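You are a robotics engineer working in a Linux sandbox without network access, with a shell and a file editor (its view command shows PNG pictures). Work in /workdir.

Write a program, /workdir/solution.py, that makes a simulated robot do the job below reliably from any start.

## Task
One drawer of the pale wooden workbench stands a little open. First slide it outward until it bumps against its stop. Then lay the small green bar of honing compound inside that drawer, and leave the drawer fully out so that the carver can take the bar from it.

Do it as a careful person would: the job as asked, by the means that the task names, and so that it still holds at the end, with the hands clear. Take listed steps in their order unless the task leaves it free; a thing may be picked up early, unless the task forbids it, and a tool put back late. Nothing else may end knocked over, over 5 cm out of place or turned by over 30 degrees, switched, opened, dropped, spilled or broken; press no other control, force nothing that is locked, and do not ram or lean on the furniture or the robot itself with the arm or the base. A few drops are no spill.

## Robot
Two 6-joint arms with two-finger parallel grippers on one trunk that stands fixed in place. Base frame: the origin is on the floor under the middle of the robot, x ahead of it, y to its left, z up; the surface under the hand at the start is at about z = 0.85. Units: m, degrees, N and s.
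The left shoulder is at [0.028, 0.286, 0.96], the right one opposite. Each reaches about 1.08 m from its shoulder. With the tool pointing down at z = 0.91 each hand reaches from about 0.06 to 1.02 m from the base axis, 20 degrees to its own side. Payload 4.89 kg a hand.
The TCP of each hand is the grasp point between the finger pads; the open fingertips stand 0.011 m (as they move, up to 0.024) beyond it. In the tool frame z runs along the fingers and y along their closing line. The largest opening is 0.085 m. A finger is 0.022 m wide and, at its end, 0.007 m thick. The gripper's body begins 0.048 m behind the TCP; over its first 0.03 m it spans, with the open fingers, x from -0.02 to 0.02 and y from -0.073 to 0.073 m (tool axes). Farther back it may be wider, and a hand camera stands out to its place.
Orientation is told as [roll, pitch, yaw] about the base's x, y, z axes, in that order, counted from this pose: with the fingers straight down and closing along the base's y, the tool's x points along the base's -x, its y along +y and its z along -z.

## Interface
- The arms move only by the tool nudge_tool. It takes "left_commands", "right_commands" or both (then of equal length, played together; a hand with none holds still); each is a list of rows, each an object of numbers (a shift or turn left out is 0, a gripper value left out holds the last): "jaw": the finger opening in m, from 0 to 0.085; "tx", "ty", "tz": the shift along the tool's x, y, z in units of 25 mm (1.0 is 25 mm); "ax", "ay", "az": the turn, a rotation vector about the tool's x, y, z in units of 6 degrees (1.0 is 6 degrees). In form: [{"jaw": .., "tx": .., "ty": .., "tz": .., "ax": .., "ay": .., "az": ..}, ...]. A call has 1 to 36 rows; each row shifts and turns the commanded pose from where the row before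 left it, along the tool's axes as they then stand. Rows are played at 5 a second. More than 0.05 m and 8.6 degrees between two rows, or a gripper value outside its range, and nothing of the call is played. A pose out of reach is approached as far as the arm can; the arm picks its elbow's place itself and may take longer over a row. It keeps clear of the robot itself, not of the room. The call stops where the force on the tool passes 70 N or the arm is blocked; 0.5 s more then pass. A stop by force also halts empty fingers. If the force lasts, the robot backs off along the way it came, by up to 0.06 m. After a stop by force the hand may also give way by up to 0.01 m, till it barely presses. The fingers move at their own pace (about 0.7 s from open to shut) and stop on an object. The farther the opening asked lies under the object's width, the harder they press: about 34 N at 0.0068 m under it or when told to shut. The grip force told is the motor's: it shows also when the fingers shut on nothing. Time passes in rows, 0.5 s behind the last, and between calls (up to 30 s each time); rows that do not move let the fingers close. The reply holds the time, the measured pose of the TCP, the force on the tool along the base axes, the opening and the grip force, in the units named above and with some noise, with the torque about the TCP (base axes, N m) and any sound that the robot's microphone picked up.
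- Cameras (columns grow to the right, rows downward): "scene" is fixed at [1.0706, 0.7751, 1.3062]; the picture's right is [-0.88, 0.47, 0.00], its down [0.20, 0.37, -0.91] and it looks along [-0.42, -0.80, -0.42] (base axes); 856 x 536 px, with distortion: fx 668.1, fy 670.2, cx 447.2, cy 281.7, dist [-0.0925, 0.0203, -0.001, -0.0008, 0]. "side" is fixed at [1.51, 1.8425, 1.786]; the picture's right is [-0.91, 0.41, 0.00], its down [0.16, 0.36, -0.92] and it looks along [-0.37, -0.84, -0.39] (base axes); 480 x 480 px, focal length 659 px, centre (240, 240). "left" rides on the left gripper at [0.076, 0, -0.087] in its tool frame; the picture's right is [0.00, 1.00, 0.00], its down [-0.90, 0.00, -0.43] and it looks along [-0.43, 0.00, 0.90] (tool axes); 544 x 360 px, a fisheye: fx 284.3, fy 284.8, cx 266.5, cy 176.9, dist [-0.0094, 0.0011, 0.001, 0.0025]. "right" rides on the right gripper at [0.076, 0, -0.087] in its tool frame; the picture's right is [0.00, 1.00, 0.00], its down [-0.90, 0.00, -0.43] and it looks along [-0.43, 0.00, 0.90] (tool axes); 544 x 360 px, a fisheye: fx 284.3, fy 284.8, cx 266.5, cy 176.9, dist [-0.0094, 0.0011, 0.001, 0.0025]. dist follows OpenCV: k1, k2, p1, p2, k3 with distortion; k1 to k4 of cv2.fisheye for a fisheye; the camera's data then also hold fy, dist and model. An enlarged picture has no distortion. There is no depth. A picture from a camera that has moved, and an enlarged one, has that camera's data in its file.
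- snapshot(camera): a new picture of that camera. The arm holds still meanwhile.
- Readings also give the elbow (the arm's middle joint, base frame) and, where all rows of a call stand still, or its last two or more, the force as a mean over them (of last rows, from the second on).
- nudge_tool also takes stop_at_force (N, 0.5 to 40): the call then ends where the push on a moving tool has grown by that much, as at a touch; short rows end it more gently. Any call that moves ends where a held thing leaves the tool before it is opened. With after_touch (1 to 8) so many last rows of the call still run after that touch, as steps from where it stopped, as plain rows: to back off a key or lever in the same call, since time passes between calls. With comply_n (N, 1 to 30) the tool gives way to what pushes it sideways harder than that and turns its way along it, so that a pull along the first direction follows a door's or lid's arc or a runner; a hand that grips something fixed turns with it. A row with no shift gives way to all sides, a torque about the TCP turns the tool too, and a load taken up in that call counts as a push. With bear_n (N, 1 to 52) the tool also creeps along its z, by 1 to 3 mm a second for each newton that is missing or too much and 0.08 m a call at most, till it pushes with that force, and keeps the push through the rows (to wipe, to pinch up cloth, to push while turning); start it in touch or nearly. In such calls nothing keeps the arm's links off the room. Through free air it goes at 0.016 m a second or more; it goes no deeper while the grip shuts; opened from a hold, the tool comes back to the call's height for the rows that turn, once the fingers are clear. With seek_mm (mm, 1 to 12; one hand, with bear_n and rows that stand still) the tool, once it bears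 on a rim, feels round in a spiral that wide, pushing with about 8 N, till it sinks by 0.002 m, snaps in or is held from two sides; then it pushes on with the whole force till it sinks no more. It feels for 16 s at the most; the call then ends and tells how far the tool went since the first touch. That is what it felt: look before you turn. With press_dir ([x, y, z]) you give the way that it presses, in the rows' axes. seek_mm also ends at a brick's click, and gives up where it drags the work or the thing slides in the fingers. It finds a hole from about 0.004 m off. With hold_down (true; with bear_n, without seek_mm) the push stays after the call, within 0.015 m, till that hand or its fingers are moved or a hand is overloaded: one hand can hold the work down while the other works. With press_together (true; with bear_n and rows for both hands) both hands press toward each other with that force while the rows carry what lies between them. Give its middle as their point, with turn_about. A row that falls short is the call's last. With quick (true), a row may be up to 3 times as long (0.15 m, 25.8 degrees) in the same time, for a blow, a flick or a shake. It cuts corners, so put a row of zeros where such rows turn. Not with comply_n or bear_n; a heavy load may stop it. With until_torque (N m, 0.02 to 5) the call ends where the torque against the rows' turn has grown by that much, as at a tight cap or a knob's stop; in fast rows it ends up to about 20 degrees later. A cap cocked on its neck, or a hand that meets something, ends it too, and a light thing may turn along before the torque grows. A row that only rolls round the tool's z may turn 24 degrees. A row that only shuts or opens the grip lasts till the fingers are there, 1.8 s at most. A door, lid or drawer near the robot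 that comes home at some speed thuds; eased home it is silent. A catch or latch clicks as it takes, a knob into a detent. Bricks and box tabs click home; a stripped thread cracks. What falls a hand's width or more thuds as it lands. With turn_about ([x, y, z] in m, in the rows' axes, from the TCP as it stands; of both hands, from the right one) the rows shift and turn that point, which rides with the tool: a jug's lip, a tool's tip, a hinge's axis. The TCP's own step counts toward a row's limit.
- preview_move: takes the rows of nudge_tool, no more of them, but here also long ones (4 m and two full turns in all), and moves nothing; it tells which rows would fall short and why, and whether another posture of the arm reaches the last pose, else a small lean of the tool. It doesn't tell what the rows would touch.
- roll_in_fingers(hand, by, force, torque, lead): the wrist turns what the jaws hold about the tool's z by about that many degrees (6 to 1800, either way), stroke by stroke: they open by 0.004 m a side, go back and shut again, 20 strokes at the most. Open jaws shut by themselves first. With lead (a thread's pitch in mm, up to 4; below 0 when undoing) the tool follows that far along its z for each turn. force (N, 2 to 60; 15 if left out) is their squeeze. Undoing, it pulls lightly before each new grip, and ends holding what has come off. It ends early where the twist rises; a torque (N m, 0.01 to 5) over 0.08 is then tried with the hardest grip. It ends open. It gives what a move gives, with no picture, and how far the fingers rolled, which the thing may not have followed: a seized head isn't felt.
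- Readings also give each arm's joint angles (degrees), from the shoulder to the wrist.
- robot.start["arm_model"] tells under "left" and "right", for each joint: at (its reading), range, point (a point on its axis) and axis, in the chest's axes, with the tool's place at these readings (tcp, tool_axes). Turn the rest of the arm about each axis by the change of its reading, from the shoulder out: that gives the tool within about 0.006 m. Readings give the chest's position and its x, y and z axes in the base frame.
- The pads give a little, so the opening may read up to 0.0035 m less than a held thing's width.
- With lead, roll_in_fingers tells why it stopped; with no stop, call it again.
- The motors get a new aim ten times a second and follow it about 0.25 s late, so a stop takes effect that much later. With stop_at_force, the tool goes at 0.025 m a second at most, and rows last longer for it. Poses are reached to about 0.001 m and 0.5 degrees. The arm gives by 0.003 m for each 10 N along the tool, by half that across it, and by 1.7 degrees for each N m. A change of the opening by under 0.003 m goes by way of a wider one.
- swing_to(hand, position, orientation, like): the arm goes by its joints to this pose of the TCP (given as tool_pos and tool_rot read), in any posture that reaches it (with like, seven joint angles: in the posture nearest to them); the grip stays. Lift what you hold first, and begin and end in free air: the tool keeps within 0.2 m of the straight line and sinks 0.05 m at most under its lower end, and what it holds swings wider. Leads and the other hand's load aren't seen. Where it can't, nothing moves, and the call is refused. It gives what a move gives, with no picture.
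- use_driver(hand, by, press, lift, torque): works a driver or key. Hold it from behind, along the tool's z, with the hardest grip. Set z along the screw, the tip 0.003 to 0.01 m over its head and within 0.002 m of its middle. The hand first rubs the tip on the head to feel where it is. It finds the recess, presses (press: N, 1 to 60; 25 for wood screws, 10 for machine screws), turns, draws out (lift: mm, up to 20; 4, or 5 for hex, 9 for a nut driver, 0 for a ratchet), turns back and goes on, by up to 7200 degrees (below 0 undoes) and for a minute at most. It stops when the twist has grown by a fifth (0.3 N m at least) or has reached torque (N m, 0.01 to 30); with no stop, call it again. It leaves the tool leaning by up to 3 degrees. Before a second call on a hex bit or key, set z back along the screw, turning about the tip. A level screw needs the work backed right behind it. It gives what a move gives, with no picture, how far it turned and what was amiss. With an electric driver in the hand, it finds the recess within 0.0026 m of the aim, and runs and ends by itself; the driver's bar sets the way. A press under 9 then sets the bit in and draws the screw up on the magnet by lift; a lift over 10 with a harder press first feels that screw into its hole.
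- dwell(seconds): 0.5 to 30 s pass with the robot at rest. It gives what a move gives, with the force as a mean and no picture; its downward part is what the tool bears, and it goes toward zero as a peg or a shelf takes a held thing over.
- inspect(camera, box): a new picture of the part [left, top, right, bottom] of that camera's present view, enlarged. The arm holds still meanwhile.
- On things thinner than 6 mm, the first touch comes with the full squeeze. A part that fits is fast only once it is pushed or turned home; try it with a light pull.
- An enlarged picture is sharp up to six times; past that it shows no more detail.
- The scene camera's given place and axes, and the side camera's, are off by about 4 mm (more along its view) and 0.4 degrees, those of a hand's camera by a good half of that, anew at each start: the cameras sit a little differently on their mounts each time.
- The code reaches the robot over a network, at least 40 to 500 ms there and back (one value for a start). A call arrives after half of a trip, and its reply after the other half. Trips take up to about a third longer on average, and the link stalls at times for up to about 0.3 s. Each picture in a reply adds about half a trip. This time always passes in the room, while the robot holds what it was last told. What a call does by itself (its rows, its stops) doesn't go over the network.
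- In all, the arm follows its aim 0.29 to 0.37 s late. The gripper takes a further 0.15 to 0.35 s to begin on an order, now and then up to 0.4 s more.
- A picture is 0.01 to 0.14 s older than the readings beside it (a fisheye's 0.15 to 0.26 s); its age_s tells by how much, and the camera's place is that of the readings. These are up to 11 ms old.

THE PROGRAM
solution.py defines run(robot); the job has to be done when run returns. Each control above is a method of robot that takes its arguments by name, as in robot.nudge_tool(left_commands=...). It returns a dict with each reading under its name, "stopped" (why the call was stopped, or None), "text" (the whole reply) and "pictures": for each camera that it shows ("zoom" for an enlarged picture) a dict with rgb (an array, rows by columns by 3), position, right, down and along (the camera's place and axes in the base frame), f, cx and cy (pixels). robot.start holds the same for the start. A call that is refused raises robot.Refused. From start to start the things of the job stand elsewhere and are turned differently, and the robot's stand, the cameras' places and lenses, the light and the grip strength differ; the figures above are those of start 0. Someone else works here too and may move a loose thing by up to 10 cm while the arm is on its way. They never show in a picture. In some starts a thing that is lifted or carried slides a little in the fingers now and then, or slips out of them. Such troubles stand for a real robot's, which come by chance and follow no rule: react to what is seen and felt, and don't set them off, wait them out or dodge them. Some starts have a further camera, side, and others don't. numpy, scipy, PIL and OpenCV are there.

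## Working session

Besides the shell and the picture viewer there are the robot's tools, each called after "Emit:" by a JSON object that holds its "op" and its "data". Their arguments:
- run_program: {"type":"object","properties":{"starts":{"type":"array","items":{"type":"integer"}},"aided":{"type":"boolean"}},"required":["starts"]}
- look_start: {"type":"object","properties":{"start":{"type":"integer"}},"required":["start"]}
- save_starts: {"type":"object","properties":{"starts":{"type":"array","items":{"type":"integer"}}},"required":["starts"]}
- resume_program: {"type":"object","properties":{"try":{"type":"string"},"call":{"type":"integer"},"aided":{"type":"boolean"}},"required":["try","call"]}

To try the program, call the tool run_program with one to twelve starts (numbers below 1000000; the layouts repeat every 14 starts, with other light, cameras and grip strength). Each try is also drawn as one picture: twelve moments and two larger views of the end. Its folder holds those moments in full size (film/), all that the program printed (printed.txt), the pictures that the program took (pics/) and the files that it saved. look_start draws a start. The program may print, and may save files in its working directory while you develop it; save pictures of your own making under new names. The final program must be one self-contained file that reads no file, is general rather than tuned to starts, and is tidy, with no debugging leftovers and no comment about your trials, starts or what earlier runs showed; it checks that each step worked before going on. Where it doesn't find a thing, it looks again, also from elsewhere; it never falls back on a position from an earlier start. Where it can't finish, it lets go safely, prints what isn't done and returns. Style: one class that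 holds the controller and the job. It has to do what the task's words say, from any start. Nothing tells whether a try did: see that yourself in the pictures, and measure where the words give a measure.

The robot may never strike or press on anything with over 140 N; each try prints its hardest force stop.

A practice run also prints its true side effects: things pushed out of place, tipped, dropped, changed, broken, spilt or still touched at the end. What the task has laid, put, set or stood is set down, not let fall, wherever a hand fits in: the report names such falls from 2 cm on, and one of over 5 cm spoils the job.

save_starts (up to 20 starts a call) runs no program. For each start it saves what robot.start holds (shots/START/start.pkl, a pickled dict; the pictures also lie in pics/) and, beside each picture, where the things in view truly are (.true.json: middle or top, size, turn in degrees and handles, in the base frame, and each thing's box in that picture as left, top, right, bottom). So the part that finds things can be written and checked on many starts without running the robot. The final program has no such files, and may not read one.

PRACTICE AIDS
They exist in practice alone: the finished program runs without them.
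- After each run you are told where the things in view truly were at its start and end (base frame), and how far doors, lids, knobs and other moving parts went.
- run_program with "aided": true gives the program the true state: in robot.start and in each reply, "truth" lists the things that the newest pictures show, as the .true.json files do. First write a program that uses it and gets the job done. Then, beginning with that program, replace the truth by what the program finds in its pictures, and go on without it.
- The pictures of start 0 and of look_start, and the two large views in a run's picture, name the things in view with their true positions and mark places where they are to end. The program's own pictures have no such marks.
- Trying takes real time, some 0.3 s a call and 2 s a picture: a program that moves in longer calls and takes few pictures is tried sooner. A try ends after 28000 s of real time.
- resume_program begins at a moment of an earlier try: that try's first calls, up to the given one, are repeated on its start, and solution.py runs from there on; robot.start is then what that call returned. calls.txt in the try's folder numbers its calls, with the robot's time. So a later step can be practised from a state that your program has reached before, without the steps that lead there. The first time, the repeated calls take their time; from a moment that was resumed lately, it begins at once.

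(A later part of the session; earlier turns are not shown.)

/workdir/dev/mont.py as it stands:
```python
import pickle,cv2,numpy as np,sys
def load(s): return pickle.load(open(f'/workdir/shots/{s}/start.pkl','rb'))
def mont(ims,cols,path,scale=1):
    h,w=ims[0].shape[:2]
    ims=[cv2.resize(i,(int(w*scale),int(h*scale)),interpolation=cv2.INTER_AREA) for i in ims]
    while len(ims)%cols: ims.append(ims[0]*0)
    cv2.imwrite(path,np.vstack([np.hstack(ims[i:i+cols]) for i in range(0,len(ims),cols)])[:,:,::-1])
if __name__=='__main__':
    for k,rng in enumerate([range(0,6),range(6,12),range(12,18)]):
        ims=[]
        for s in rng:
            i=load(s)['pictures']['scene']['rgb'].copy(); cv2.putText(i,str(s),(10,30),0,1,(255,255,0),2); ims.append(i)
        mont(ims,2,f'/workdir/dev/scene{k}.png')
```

View /workdir/dev/scene0.png

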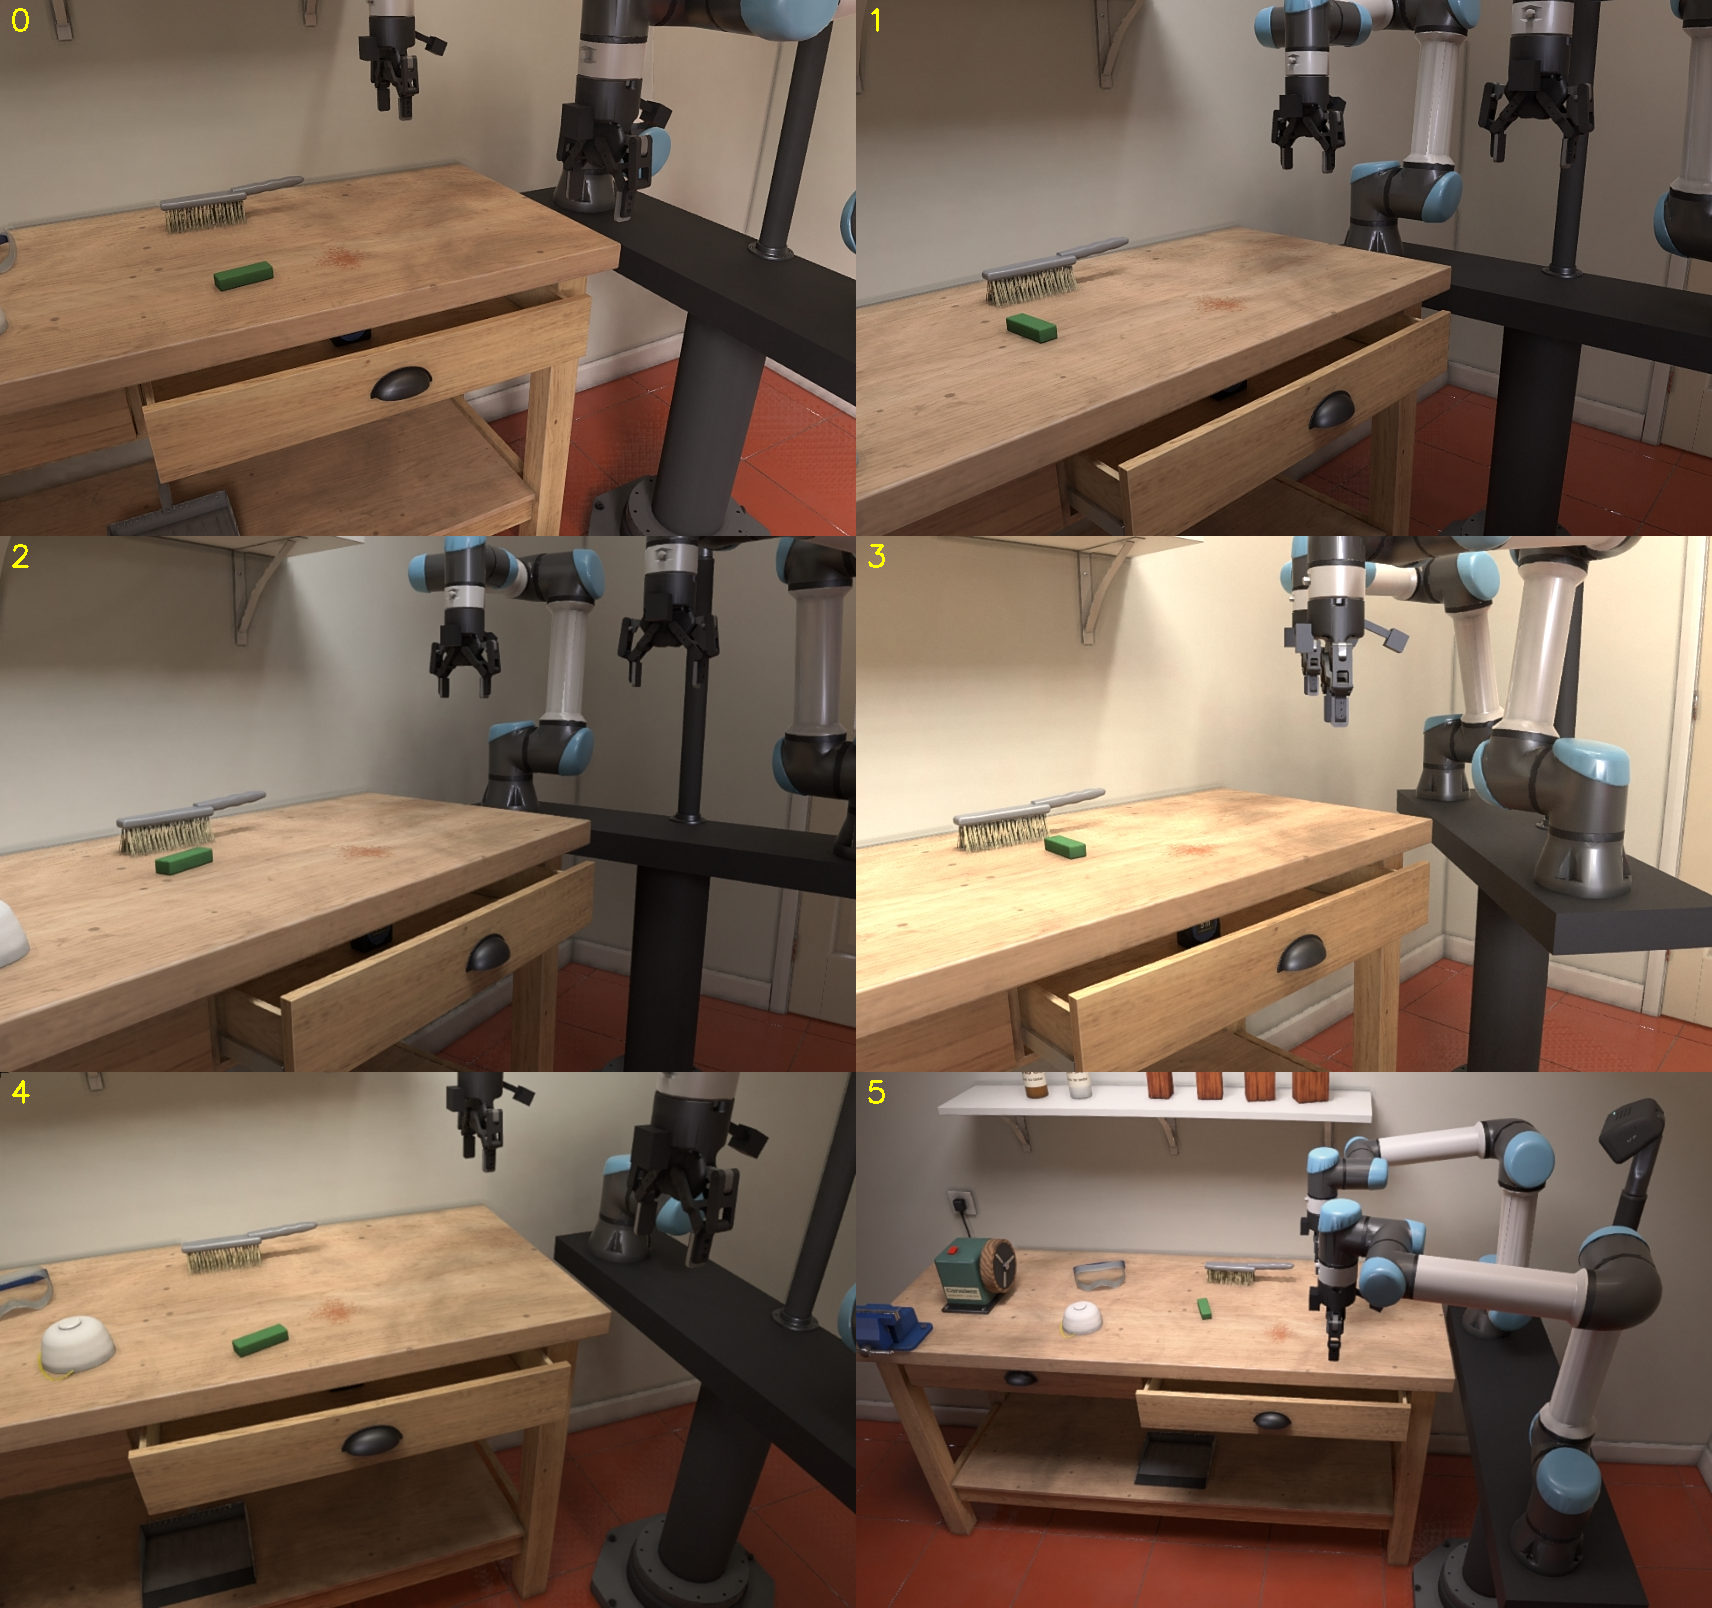

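View /workdir/dev/scene1.png

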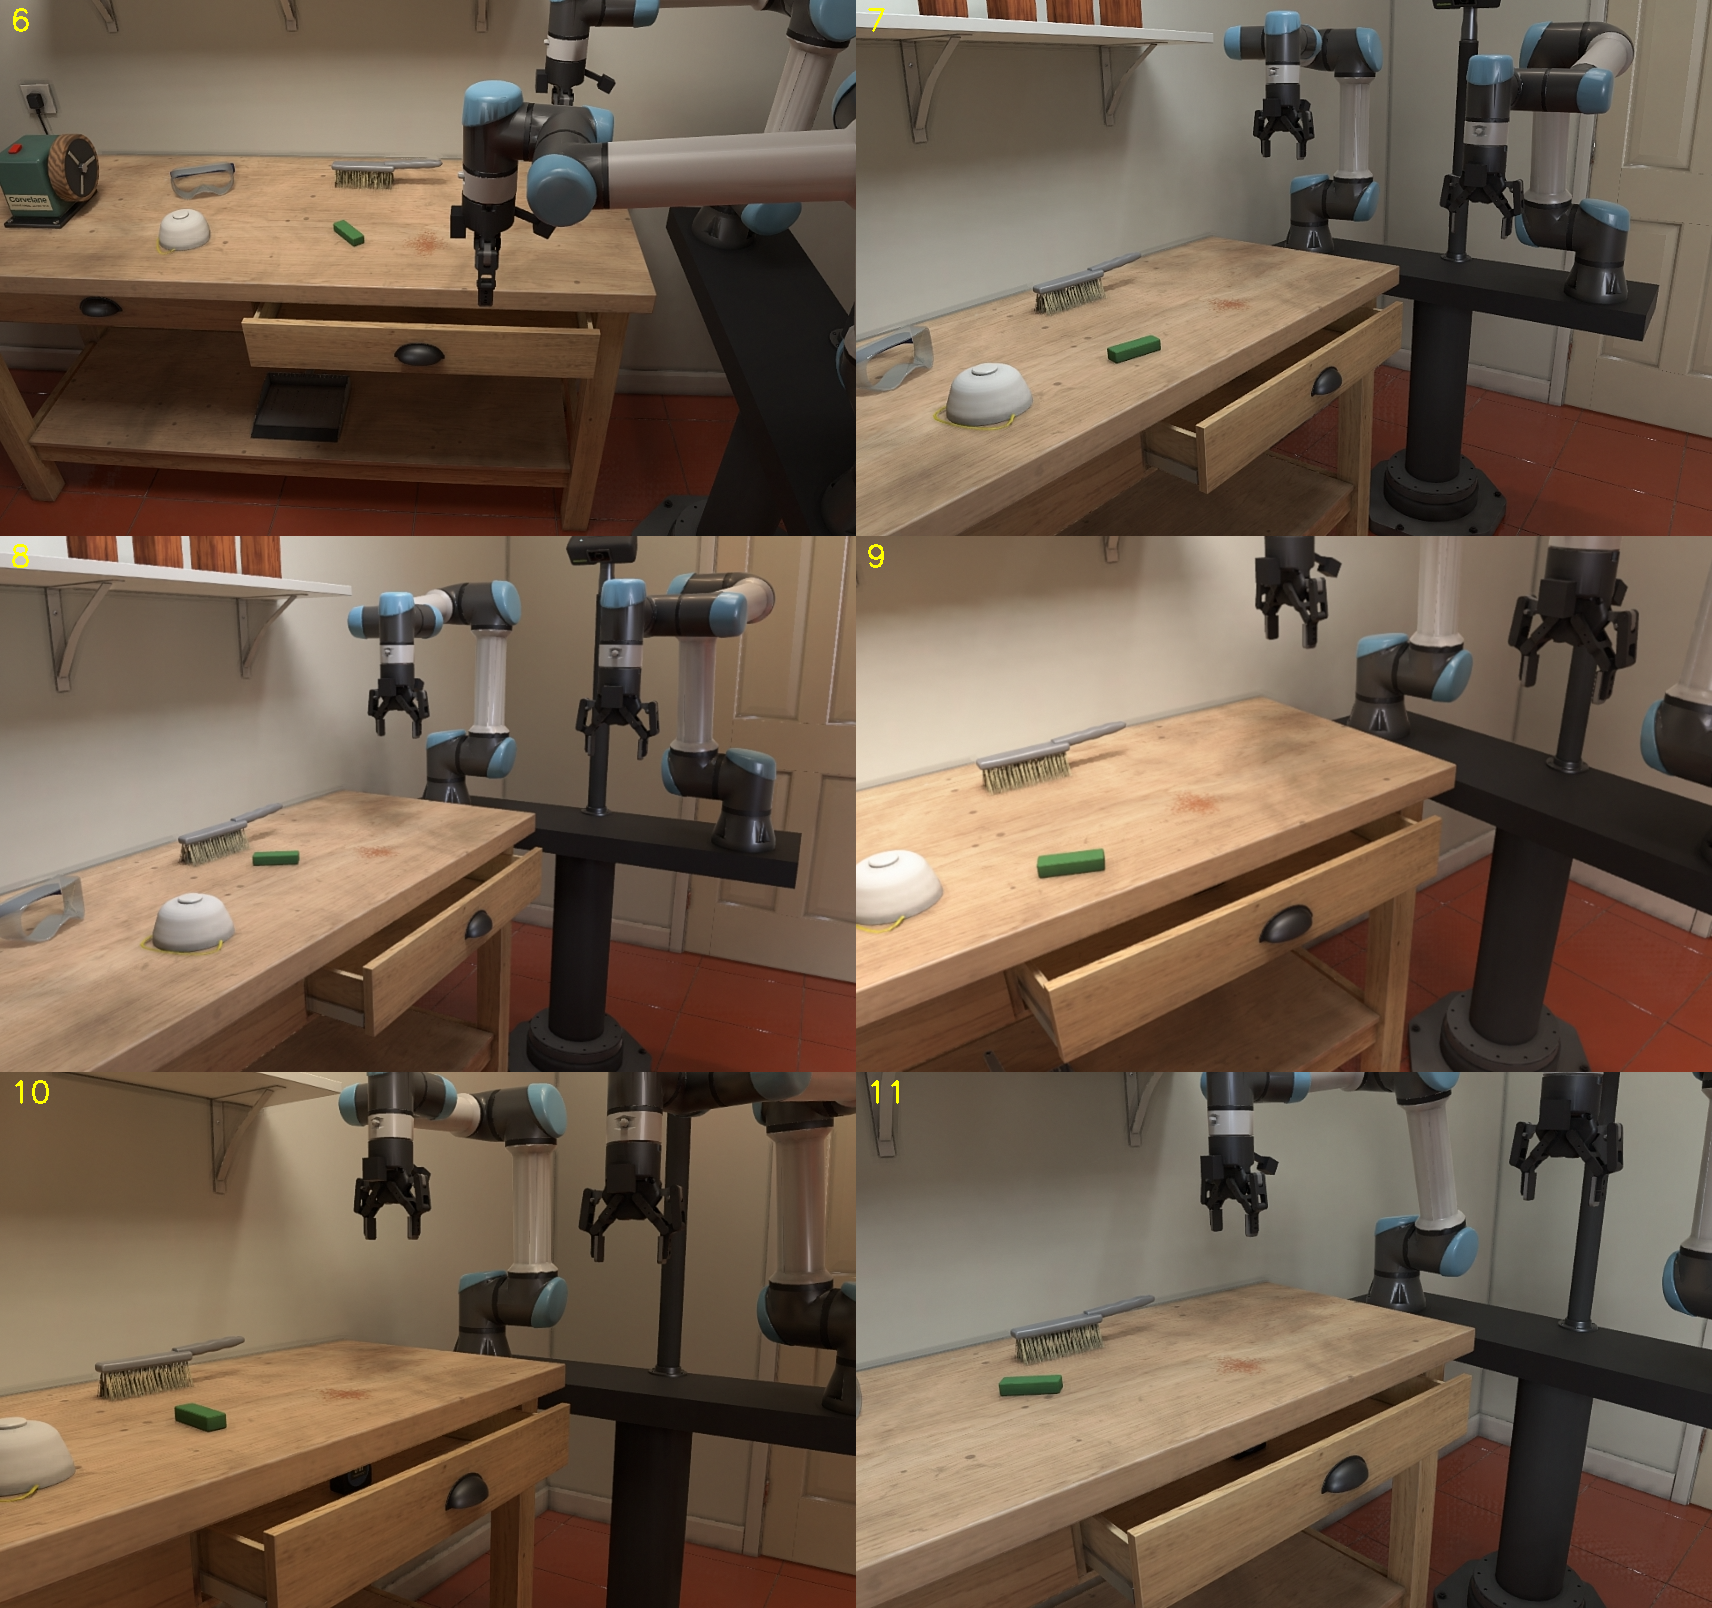

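View /workdir/dev/scene2.png

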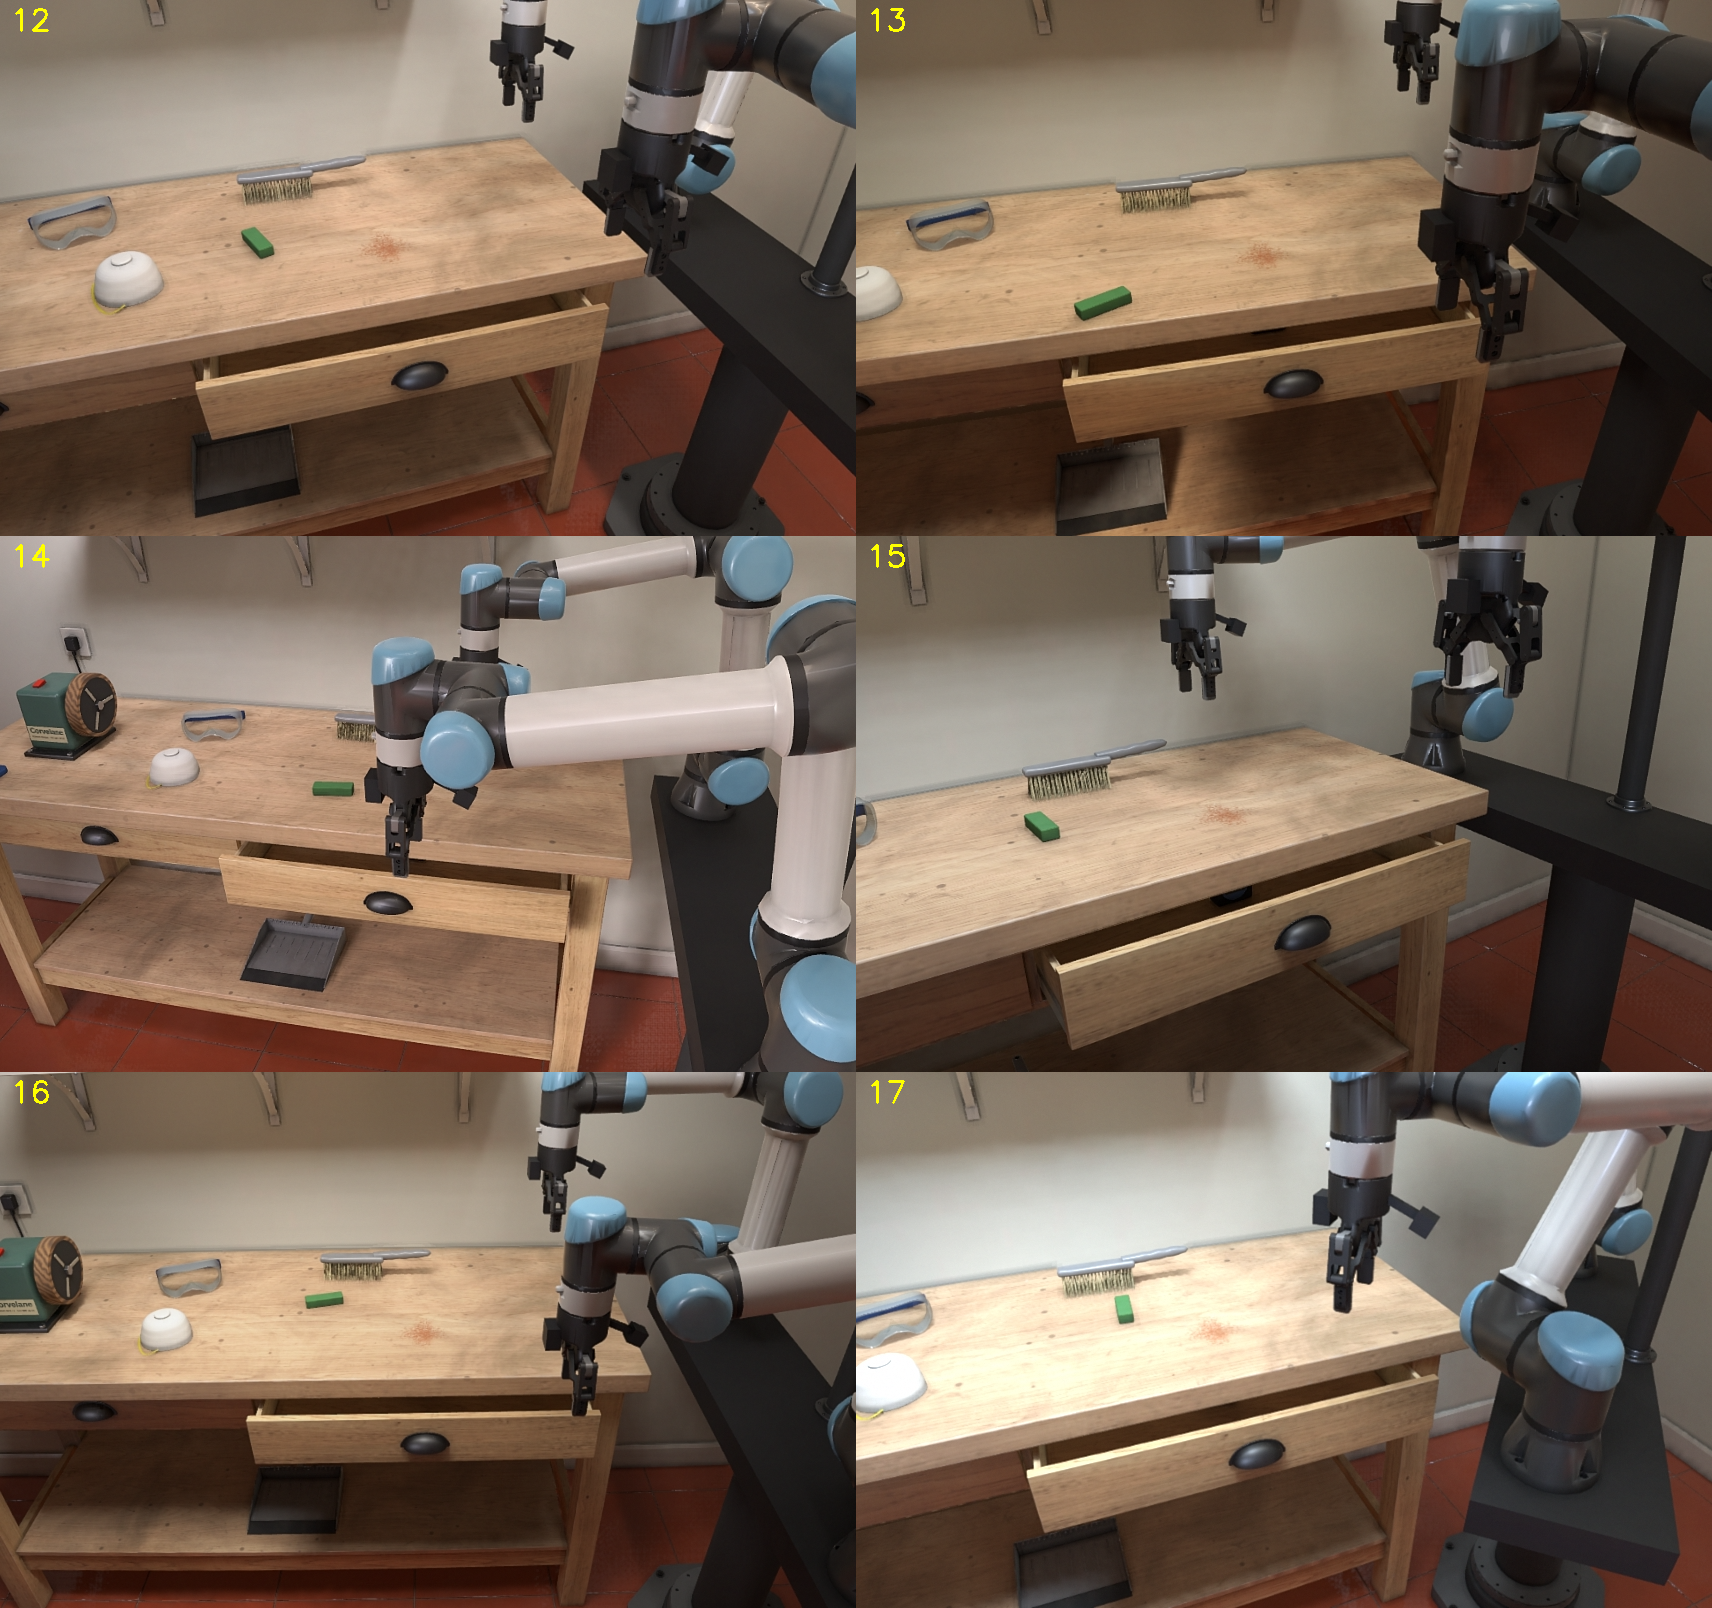

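```bash
cd /workdir; cat > dev/tr.py <<'E'
import json,glob,sys
from mont import load
def truth(s):
    T={}
    for f in glob.glob(f'/workdir/shots/{s}/pics/*.true.json'):
        for t in json.load(open(f))['things']:
            t.pop('box',None); T[t['name']]=t
    return T
if __name__=='__main__':
  for s in range(int(sys.argv[1]),int(sys.argv[2])):
    d=load(s); print('==',s,d['left_tool_pos'],d['left_tool_rot'],d['right_tool_pos'],d['right_tool_rot'],d['chest position'],list(d['pictures']),d['pictures']['scene']['position'],d['pictures']['scene']['f'])
    for n,t in truth(s).items(): print('   ',n,{k:v for k,v in t.items() if k not in('name','moves','tilt')})
E
cd dev; python3 tr.py 0 20
```

```text
== 0 [0.5349, 0.1671, 1.0488] [0.0, 0.0, 0.0] [0.6091, -0.2838, 1.0901] [0.0, 0.0, 0.0] [-0.0001, 0.0001, 0.9599] ['scene', 'right', 'left', 'side'] [1.0706 0.7751 1.3062] 668.1
    right side bench drawer {'centre': [0.727, -0.188, 0.711], 'handles': [[0.728, 0.01, 0.734]], 'axis': [0.0, 1.0, 0.0], 'now': 0.12, 'shut_open': [0.0, 0.385]}
    honing compound bar {'centre': [0.903, -0.231, 0.861], 'size': [0.09, 0.03, 0.022], 'yaw': -173.0, 'foot_top_z': [0.85, 0.872]}
    right side bench drawer inside {'top': [0.727, -0.242, 0.691], 'size': [0.693, 0.4], 'yaw': 180.0}
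    tape measure {'centre': [0.727, -0.242, 0.724], 'size': [0.072, 0.032, 0.067], 'yaw': 180.0, 'foot_top_z': [0.691, 0.758]}
    hand brush {'centre': [0.85, -0.53, 0.889], 'size': [0.284, 0.036, 0.078], 'yaw': -2.0, 'foot_top_z': [0.85, 0.928], 'handles': [[0.765, -0.527, 0.913]]}
== 1 [0.5383, 0.156, 1.1134] [0.0, 0.0, 0.0] [0.4924, -0.2675, 1.0667] [0.2, 0.1, 0.0] [0.0, -0.0, 0.96] ['scene', 'right', 'left', 'side'] [1.4156 0.5062 1.1934] 685.3
    right side bench drawer {'centre': [0.677, -0.238, 0.711], 'handles': [[0.677, -0.04, 0.734]], 'axis': [0.0, 1.0, 0.0], 'now': 0.12, 'shut_open': [0.0, 0.385]}
    honing compound bar {'centre': [0.962, -0.401, 0.861], 'size': [0.09, 0.03, 0.022], 'yaw': 94.0, 'foot_top_z': [0.85, 0.872]}
    right side bench drawer inside {'top': [0.677, -0.292, 0.691], 'size': [0.693, 0.4], 'yaw': 180.0}
    tape measure {'centre': [0.677, -0.292, 0.724], 'size': [0.072, 0.032, 0.067], 'yaw': 180.0, 'foot_top_z': [0.691, 0.758]}
== 2 [0.5414, 0.1451, 1.1253] [0.0, 0.0, 0.0] [0.4982, -0.2569, 1.1034] [0.0, 0.0, 0.0] [0.0002, 0.0, 0.9599] ['scene', 'right', 'left', 'side'] [1.5669 0.5049 1.1073] 685.3
    right side bench drawer {'centre': [0.777, -0.188, 0.711], 'handles': [[0.778, 0.01, 0.734]], 'axis': [0.0, 1.0, 0.0], 'now': 0.12, 'shut_open': [0.0, 0.385]}
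    honing compound bar {'centre': [1.019, -0.39, 0.861], 'size': [0.09, 0.03, 0.022], 'yaw': -166.0, 'foot_top_z': [0.85, 0.872]}
    right side bench drawer inside {'top': [0.777, -0.242, 0.691], 'size': [0.693, 0.4], 'yaw': 180.0}
== 3 [0.4772, 0.5174, 1.0753] [0.0, 0.0, 0.0] [0.471, 0.0545, 1.1029] [0.0, 0.0, 0.0] [0.0, 0.0002, 0.9599] ['scene', 'right', 'left', 'side'] [0.5856 1.4407 1.1254] 685.3
    right side bench drawer {'centre': [0.647, 0.382, 0.711], 'handles': [[0.507, 0.522, 0.734]], 'axis': [-0.71, 0.71, 0.0], 'now': 0.12, 'shut_open': [0.0, 0.385]}
    honing compound bar {'centre': [0.896, 0.345, 0.861], 'size': [0.09, 0.03, 0.022], 'yaw': 132.0, 'foot_top_z': [0.85, 0.872]}
    right side bench drawer inside {'top': [0.685, 0.344, 0.691], 'size': [0.693, 0.4], 'yaw': -135.0}
    tape measure {'centre': [0.685, 0.344, 0.724], 'size': [0.072, 0.032, 0.067], 'yaw': -135.0, 'foot_top_z': [0.691, 0.758]}
== 4 [0.492, 0.2686, 1.1493] [0.0, 0.0, 0.0] [0.5096, -0.2329, 1.1087] [0.0, 0.0, 0.0] [-0.0001, -0.0, 0.9598] ['scene', 'right', 'left', 'side'] [0.9297 0.7854 1.4036] 638.7
    right side bench drawer {'centre': [0.777, -0.188, 0.711], 'handles': [[0.778, 0.01, 0.734]], 'axis': [0.0, 1.0, 0.0], 'now': 0.12, 'shut_open': [0.0, 0.385]}
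    honing compound bar {'centre': [0.921, -0.173, 0.861], 'size': [0.09, 0.03, 0.022], 'yaw': 20.0, 'foot_top_z': [0.85, 0.872]}
    right side bench drawer inside {'top': [0.777, -0.242, 0.691], 'size': [0.693, 0.4], 'yaw': 180.0}
== 5 [0.5201, 0.2089, 1.144] [0.0, 0.0, 0.0] [0.5687, -0.2451, 1.0832] [0.0, 0.0, 0.0] [-0.0001, -0.0, 0.96] ['scene', 'right', 'left', 'side'] [0.5135 1.3535 1.9393] 685.3
    right side bench drawer {'centre': [0.677, -0.188, 0.711], 'handles': [[0.678, 0.01, 0.734]], 'axis': [0.0, 1.0, 0.0], 'now': 0.12, 'shut_open': [0.0, 0.385]}
    honing compound bar {'centre': [0.911, -0.343, 0.861], 'size': [0.09, 0.03, 0.022], 'yaw': 109.0, 'foot_top_z': [0.85, 0.872]}
    right side bench drawer inside {'top': [0.677, -0.242, 0.691], 'size': [0.693, 0.4], 'yaw': 180.0}
    tape measure {'centre': [0.677, -0.242, 0.724], 'size': [0.072, 0.032, 0.067], 'yaw': 180.0, 'foot_top_z': [0.691, 0.758]}
    hand brush {'centre': [0.8, -0.53, 0.889], 'size': [0.284, 0.036, 0.078], 'yaw': -2.0, 'foot_top_z': [0.85, 0.928], 'handles': [[0.715, -0.527, 0.913]]}
== 6 [0.6505, 0.1986, 1.0624] [0.0, 0.0, 0.0] [0.509, -0.2342, 1.1266] [0.1, 0.0, 0.0] [0.0002, 0.0, 0.96] ['scene', 'right', 'left', 'side'] [0.6608 1.054  1.6563] 685.3
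    right side bench drawer {'centre': [0.777, -0.188, 0.711], 'handles': [[0.778, 0.01, 0.734]], 'axis': [0.0, 1.0, 0.0], 'now': 0.12, 'shut_open': [0.0, 0.385]}
    honing compound bar {'centre': [0.957, -0.269, 0.861], 'size': [0.09, 0.03, 0.022], 'yaw': -49.0, 'foot_top_z': [0.85, 0.872]}
    right side bench drawer inside {'top': [0.777, -0.242, 0.691], 'size': [0.693, 0.4], 'yaw': 180.0}
== 7 [0.618, 0.2902, 1.0499] [0.0, 0.0, 0.0] [0.5245, -0.1981, 1.1463] [0.0, 0.0, 0.0] [-0.0, -0.0001, 0.9599] ['scene', 'right', 'left', 'side'] [1.7991 0.6675 1.3081] 685.3
    right side bench drawer {'centre': [0.727, -0.138, 0.711], 'handles': [[0.728, 0.06, 0.734]], 'axis': [0.0, 1.0, 0.0], 'now': 0.12, 'shut_open': [0.0, 0.385]}
    honing compound bar {'centre': [1.032, -0.167, 0.861], 'size': [0.09, 0.03, 0.022], 'yaw': -13.0, 'foot_top_z': [0.85, 0.872]}
== 8 [0.5946, 0.2242, 1.0863] [0.0, 0.0, 0.0] [0.5319, -0.2829, 1.0841] [0.0, 0.0, 0.0] [-0.0001, -0.0, 0.96] ['scene', 'right', 'left', 'side'] [1.822  0.551  1.2724] 685.3
    right side bench drawer {'centre': [0.677, -0.188, 0.711], 'handles': [[0.678, 0.01, 0.734]], 'axis': [0.0, 1.0, 0.0], 'now': 0.12, 'shut_open': [0.0, 0.385]}
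    honing compound bar {'centre': [0.839, -0.383, 0.861], 'size': [0.09, 0.03, 0.022], 'yaw': -55.0, 'foot_top_z': [0.85, 0.872]}
    tape measure {'centre': [0.677, -0.242, 0.724], 'size': [0.072, 0.032, 0.067], 'yaw': 180.0, 'foot_top_z': [0.691, 0.758]}
    hand brush {'centre': [0.8, -0.53, 0.889], 'size': [0.284, 0.036, 0.078], 'yaw': -2.0, 'foot_top_z': [0.85, 0.928], 'handles': [[0.715, -0.527, 0.913]]}
== 9 [0.4906, 0.2709, 1.1262] [0.0, 0.0, 0.0] [0.5319, -0.1759, 1.1187] [0.1, -0.1, -0.1] [-0.0, -0.0001, 0.9599] ['scene', 'right', 'left', 'side'] [1.2195 0.6559 1.328 ] 685.3
    right side bench drawer {'centre': [0.677, -0.188, 0.711], 'handles': [[0.678, 0.01, 0.734]], 'axis': [0.0, 1.0, 0.0], 'now': 0.12, 'shut_open': [0.0, 0.385]}
    honing compound bar {'centre': [0.931, -0.172, 0.861], 'size': [0.09, 0.03, 0.022], 'yaw': 155.0, 'foot_top_z': [0.85, 0.872]}
    right side bench drawer inside {'top': [0.677, -0.242, 0.691], 'size': [0.693, 0.4], 'yaw': 180.0}
    tape measure {'centre': [0.677, -0.242, 0.724], 'size': [0.072, 0.032, 0.067], 'yaw': 180.0, 'foot_top_z': [0.691, 0.758]}
== 10 [0.5467, 0.124, 1.0793] [0.0, 0.0, 0.0] [0.5777, -0.2807, 1.1111] [0.0, 0.0, 0.0] [0.0001, -0.0, 0.9601] ['scene', 'right', 'left', 'side'] [1.4764 0.4554 1.0918] 685.3
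    right side bench drawer {'centre': [0.677, -0.238, 0.711], 'handles': [[0.677, -0.04, 0.734]], 'axis': [0.0, 1.0, 0.0], 'now': 0.12, 'shut_open': [0.0, 0.385]}
    honing compound bar {'centre': [0.937, -0.328, 0.861], 'size': [0.09, 0.03, 0.022], 'yaw': -96.0, 'foot_top_z': [0.85, 0.872]}
    right side bench drawer inside {'top': [0.677, -0.292, 0.691], 'size': [0.693, 0.4], 'yaw': 180.0}
    tape measure {'centre': [0.677, -0.292, 0.724], 'size': [0.072, 0.032, 0.067], 'yaw': 180.0, 'foot_top_z': [0.691, 0.758]}
    hand brush {'centre': [0.8, -0.58, 0.889], 'size': [0.284, 0.036, 0.078], 'yaw': -2.0, 'foot_top_z': [0.85, 0.928], 'handles': [[0.715, -0.577, 0.913]]}
== 11 [0.5279, 0.1886, 1.1495] [0.0, 0.0, 0.0] [0.6777, -0.3141, 1.0703] [0.0, 0.0, 0.0] [-0.0, 0.0, 0.96] ['scene', 'right', 'left', 'side'] [1.4249 0.5717 1.2293] 670.7
    right side bench drawer {'centre': [0.727, -0.188, 0.711], 'handles': [[0.728, 0.01, 0.734]], 'axis': [0.0, 1.0, 0.0], 'now': 0.12, 'shut_open': [0.0, 0.385]}
    honing compound bar {'centre': [1.032, -0.387, 0.861], 'size': [0.09, 0.03, 0.022], 'yaw': -38.0, 'foot_top_z': [0.85, 0.872]}
    right side bench drawer inside {'top': [0.727, -0.242, 0.691], 'size': [0.693, 0.4], 'yaw': 180.0}
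    hand brush {'centre': [0.85, -0.53, 0.889], 'size': [0.284, 0.036, 0.078], 'yaw': -2.0, 'foot_top_z': [0.85, 0.928], 'handles': [[0.765, -0.527, 0.913]]}
    tape measure {'centre': [0.727, -0.242, 0.724], 'size': [0.072, 0.032, 0.067], 'yaw': 180.0, 'foot_top_z': [0.691, 0.758]}
== 12 [0.5293, 0.1848, 1.1046] [0.0, 0.0, 0.0] [0.469, -0.3069, 1.0999] [0.0, 0.0, 0.0] [0.0, 0.0, 0.96] ['scene', 'right', 'left', 'side'] [0.9221 0.7038 1.4755] 618.8
    right side bench drawer {'centre': [0.728, -0.237, 0.711], 'handles': [[0.728, -0.04, 0.734]], 'axis': [0.0, 1.0, 0.0], 'now': 0.12, 'shut_open': [0.0, 0.385]}
    honing compound bar {'centre': [0.966, -0.374, 0.861], 'size': [0.09, 0.03, 0.022], 'yaw': -70.0, 'foot_top_z': [0.85, 0.872]}
== 13 [0.6871, 0.3516, 1.0753] [0.0, 0.0, 0.0] [0.4997, -0.2539, 1.1402] [0.0, 0.0, 0.0] [-0.0001, 0.0002, 0.96] ['scene', 'right', 'left', 'side'] [0.9733 0.8326 1.4331] 660.1
    right side bench drawer {'centre': [0.778, -0.187, 0.711], 'handles': [[0.778, 0.01, 0.734]], 'axis': [0.0, 1.0, 0.0], 'now': 0.12, 'shut_open': [0.0, 0.385]}
    honing compound bar {'centre': [1.069, -0.135, 0.861], 'size': [0.09, 0.03, 0.022], 'yaw': -154.0, 'foot_top_z': [0.85, 0.872]}
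    right side bench drawer inside {'top': [0.778, -0.242, 0.691], 'size': [0.693, 0.4], 'yaw': -180.0}
== 14 [0.6128, 0.2668, 1.058] [0.0, 0.0, 0.0] [0.5811, -0.2355, 1.0537] [0.0, 0.0, 0.0] [-0.0002, -0.0001, 0.9602] ['scene', 'right', 'left', 'side'] [0.4208 1.0538 1.6002] 685.3
    right side bench drawer {'centre': [0.727, -0.188, 0.711], 'handles': [[0.728, 0.01, 0.734]], 'axis': [0.0, 1.0, 0.0], 'now': 0.12, 'shut_open': [0.0, 0.385]}
    honing compound bar {'centre': [0.903, -0.231, 0.861], 'size': [0.09, 0.03, 0.022], 'yaw': -173.0, 'foot_top_z': [0.85, 0.872]}
    right side bench drawer inside {'top': [0.727, -0.242, 0.691], 'size': [0.693, 0.4], 'yaw': 180.0}
    tape measure {'centre': [0.727, -0.242, 0.724], 'size': [0.072, 0.032, 0.067], 'yaw': 180.0, 'foot_top_z': [0.691, 0.758]}
    hand brush {'centre': [0.85, -0.53, 0.889], 'size': [0.284, 0.036, 0.078], 'yaw': -2.0, 'foot_top_z': [0.85, 0.928], 'handles': [[0.765, -0.527, 0.913]]}
== 15 [0.5457, 0.1278, 1.1259] [0.0, 0.0, 0.0] [0.6749, -0.3886, 1.0531] [0.0, 0.0, 0.0] [0.0001, 0.0, 0.9602] ['scene', 'right', 'left', 'side'] [1.1887 0.6781 1.267 ] 685.3
    right side bench drawer {'centre': [0.677, -0.238, 0.711], 'handles': [[0.677, -0.04, 0.734]], 'axis': [0.0, 1.0, 0.0], 'now': 0.12, 'shut_open': [0.0, 0.385]}
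    honing compound bar {'centre': [0.962, -0.401, 0.861], 'size': [0.09, 0.03, 0.022], 'yaw': 94.0, 'foot_top_z': [0.85, 0.872]}
    right side bench drawer inside {'top': [0.677, -0.292, 0.691], 'size': [0.693, 0.4], 'yaw': 180.0}
    hand brush {'centre': [0.8, -0.58, 0.889], 'size': [0.284, 0.036, 0.078], 'yaw': -2.0, 'foot_top_z': [0.85, 0.928], 'handles': [[0.715, -0.577, 0.913]]}
    tape measure {'centre': [0.677, -0.292, 0.724], 'size': [0.072, 0.032, 0.067], 'yaw': 180.0, 'foot_top_z': [0.691, 0.758]}
== 16 [0.5453, 0.2362, 1.0518] [0.0, 0.0, 0.0] [0.5156, -0.22, 1.1401] [0.0, 0.0, 0.0] [0.0, 0.0002, 0.9601] ['scene', 'right', 'left', 'side'] [0.7659 1.0555 1.6759] 685.3
    right side bench drawer {'centre': [0.777, -0.188, 0.711], 'handles': [[0.778, 0.01, 0.734]], 'axis': [0.0, 1.0, 0.0], 'now': 0.12, 'shut_open': [0.0, 0.385]}
    honing compound bar {'centre': [1.019, -0.39, 0.861], 'size': [0.09, 0.03, 0.022], 'yaw': -166.0, 'foot_top_z': [0.85, 0.872]}
    right side bench drawer inside {'top': [0.777, -0.242, 0.691], 'size': [0.693, 0.4], 'yaw': 180.0}
== 17 [0.3541, 0.5449, 1.0889] [0.0, 0.0, 0.0] [0.4717, 0.0485, 1.1446] [0.0, 0.0, 0.0] [-0.0, -0.0, 0.96] ['scene', 'right', 'left', 'side'] [0.1479 1.2339 1.4157] 616.8
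    right side bench drawer {'centre': [0.647, 0.382, 0.711], 'handles': [[0.507, 0.522, 0.734]], 'axis': [-0.71, 0.71, 0.0], 'now': 0.12, 'shut_open': [0.0, 0.385]}
    honing compound bar {'centre': [0.896, 0.345, 0.861], 'size': [0.09, 0.03, 0.022], 'yaw': 132.0, 'foot_top_z': [0.85, 0.872]}
    right side bench drawer inside {'top': [0.685, 0.344, 0.691], 'size': [0.693, 0.4], 'yaw': -135.0}
== 18 [0.5307, 0.1808, 1.1331] [0.0, 0.0, 0.0] [0.537, -0.1605, 1.0878] [0.1, 0.0, 0.0] [0.0001, -0.0001, 0.9601] ['scene', 'right', 'left', 'side'] [1.3885 0.6294 1.2479] 685.3
    right side bench drawer {'centre': [0.777, -0.188, 0.711], 'handles': [[0.778, 0.01, 0.734]], 'axis': [0.0, 1.0, 0.0], 'now': 0.12, 'shut_open': [0.0, 0.385]}
    honing compound bar {'centre': [0.921, -0.173, 0.861], 'size': [0.09, 0.03, 0.022], 'yaw': 20.0, 'foot_top_z': [0.85, 0.872]}
    right side bench drawer inside {'top': [0.777, -0.242, 0.691], 'size': [0.693, 0.4], 'yaw': 180.0}
    tape measure {'centre': [0.777, -0.242, 0.724], 'size': [0.072, 0.032, 0.067], 'yaw': 180.0, 'foot_top_z': [0.691, 0.758]}
== 19 [0.5251, 0.196, 1.1534] [0.0, 0.0, 0.0] [0.5029, -0.2477, 1.1558] [0.0, 0.0, 0.0] [-0.0002, -0.0, 0.9599] ['scene', 'right', 'left', 'side'] [1.5298 0.8863 1.3361] 685.3
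    right side bench drawer {'centre': [0.677, -0.188, 0.711], 'handles': [[0.678, 0.01, 0.734]], 'axis': [0.0, 1.0, 0.0], 'now': 0.12, 'shut_open': [0.0, 0.385]}
    honing compound bar {'centre': [0.911, -0.343, 0.861], 'size': [0.09, 0.03, 0.022], 'yaw': 109.0, 'foot_top_z': [0.85, 0.872]}
    right side bench drawer inside {'top': [0.677, -0.242, 0.691], 'size': [0.693, 0.4], 'yaw': 180.0}
```

```bash
cd /workdir/dev; python3 -c "
from mont import *
ims=[]
for s in [1,3,7,13,17,10]:
    for c in ['right','left']:
        i=load(s)['pictures'][c]['rgb'].copy(); cv2.putText(i,f'{s} {c}',(10,30),0,1,(255,255,0),2); ims.append(i)
mont(ims,4,'hand.png',0.75)
i=load(17)['pictures']['scene']['rgb'][60:260,420:620]; j=load(1)['pictures']['scene']['rgb'][0:200,600:800];k=load(3)['pictures']['scene']['rgb'][0:200,400:600]
mont([cv2.resize(x,None,fx=2.5,fy=2.5,interpolation=cv2.INTER_CUBIC) for x in (i,j,k)],3,'grip.png')
"
```

```text
(no output)
```

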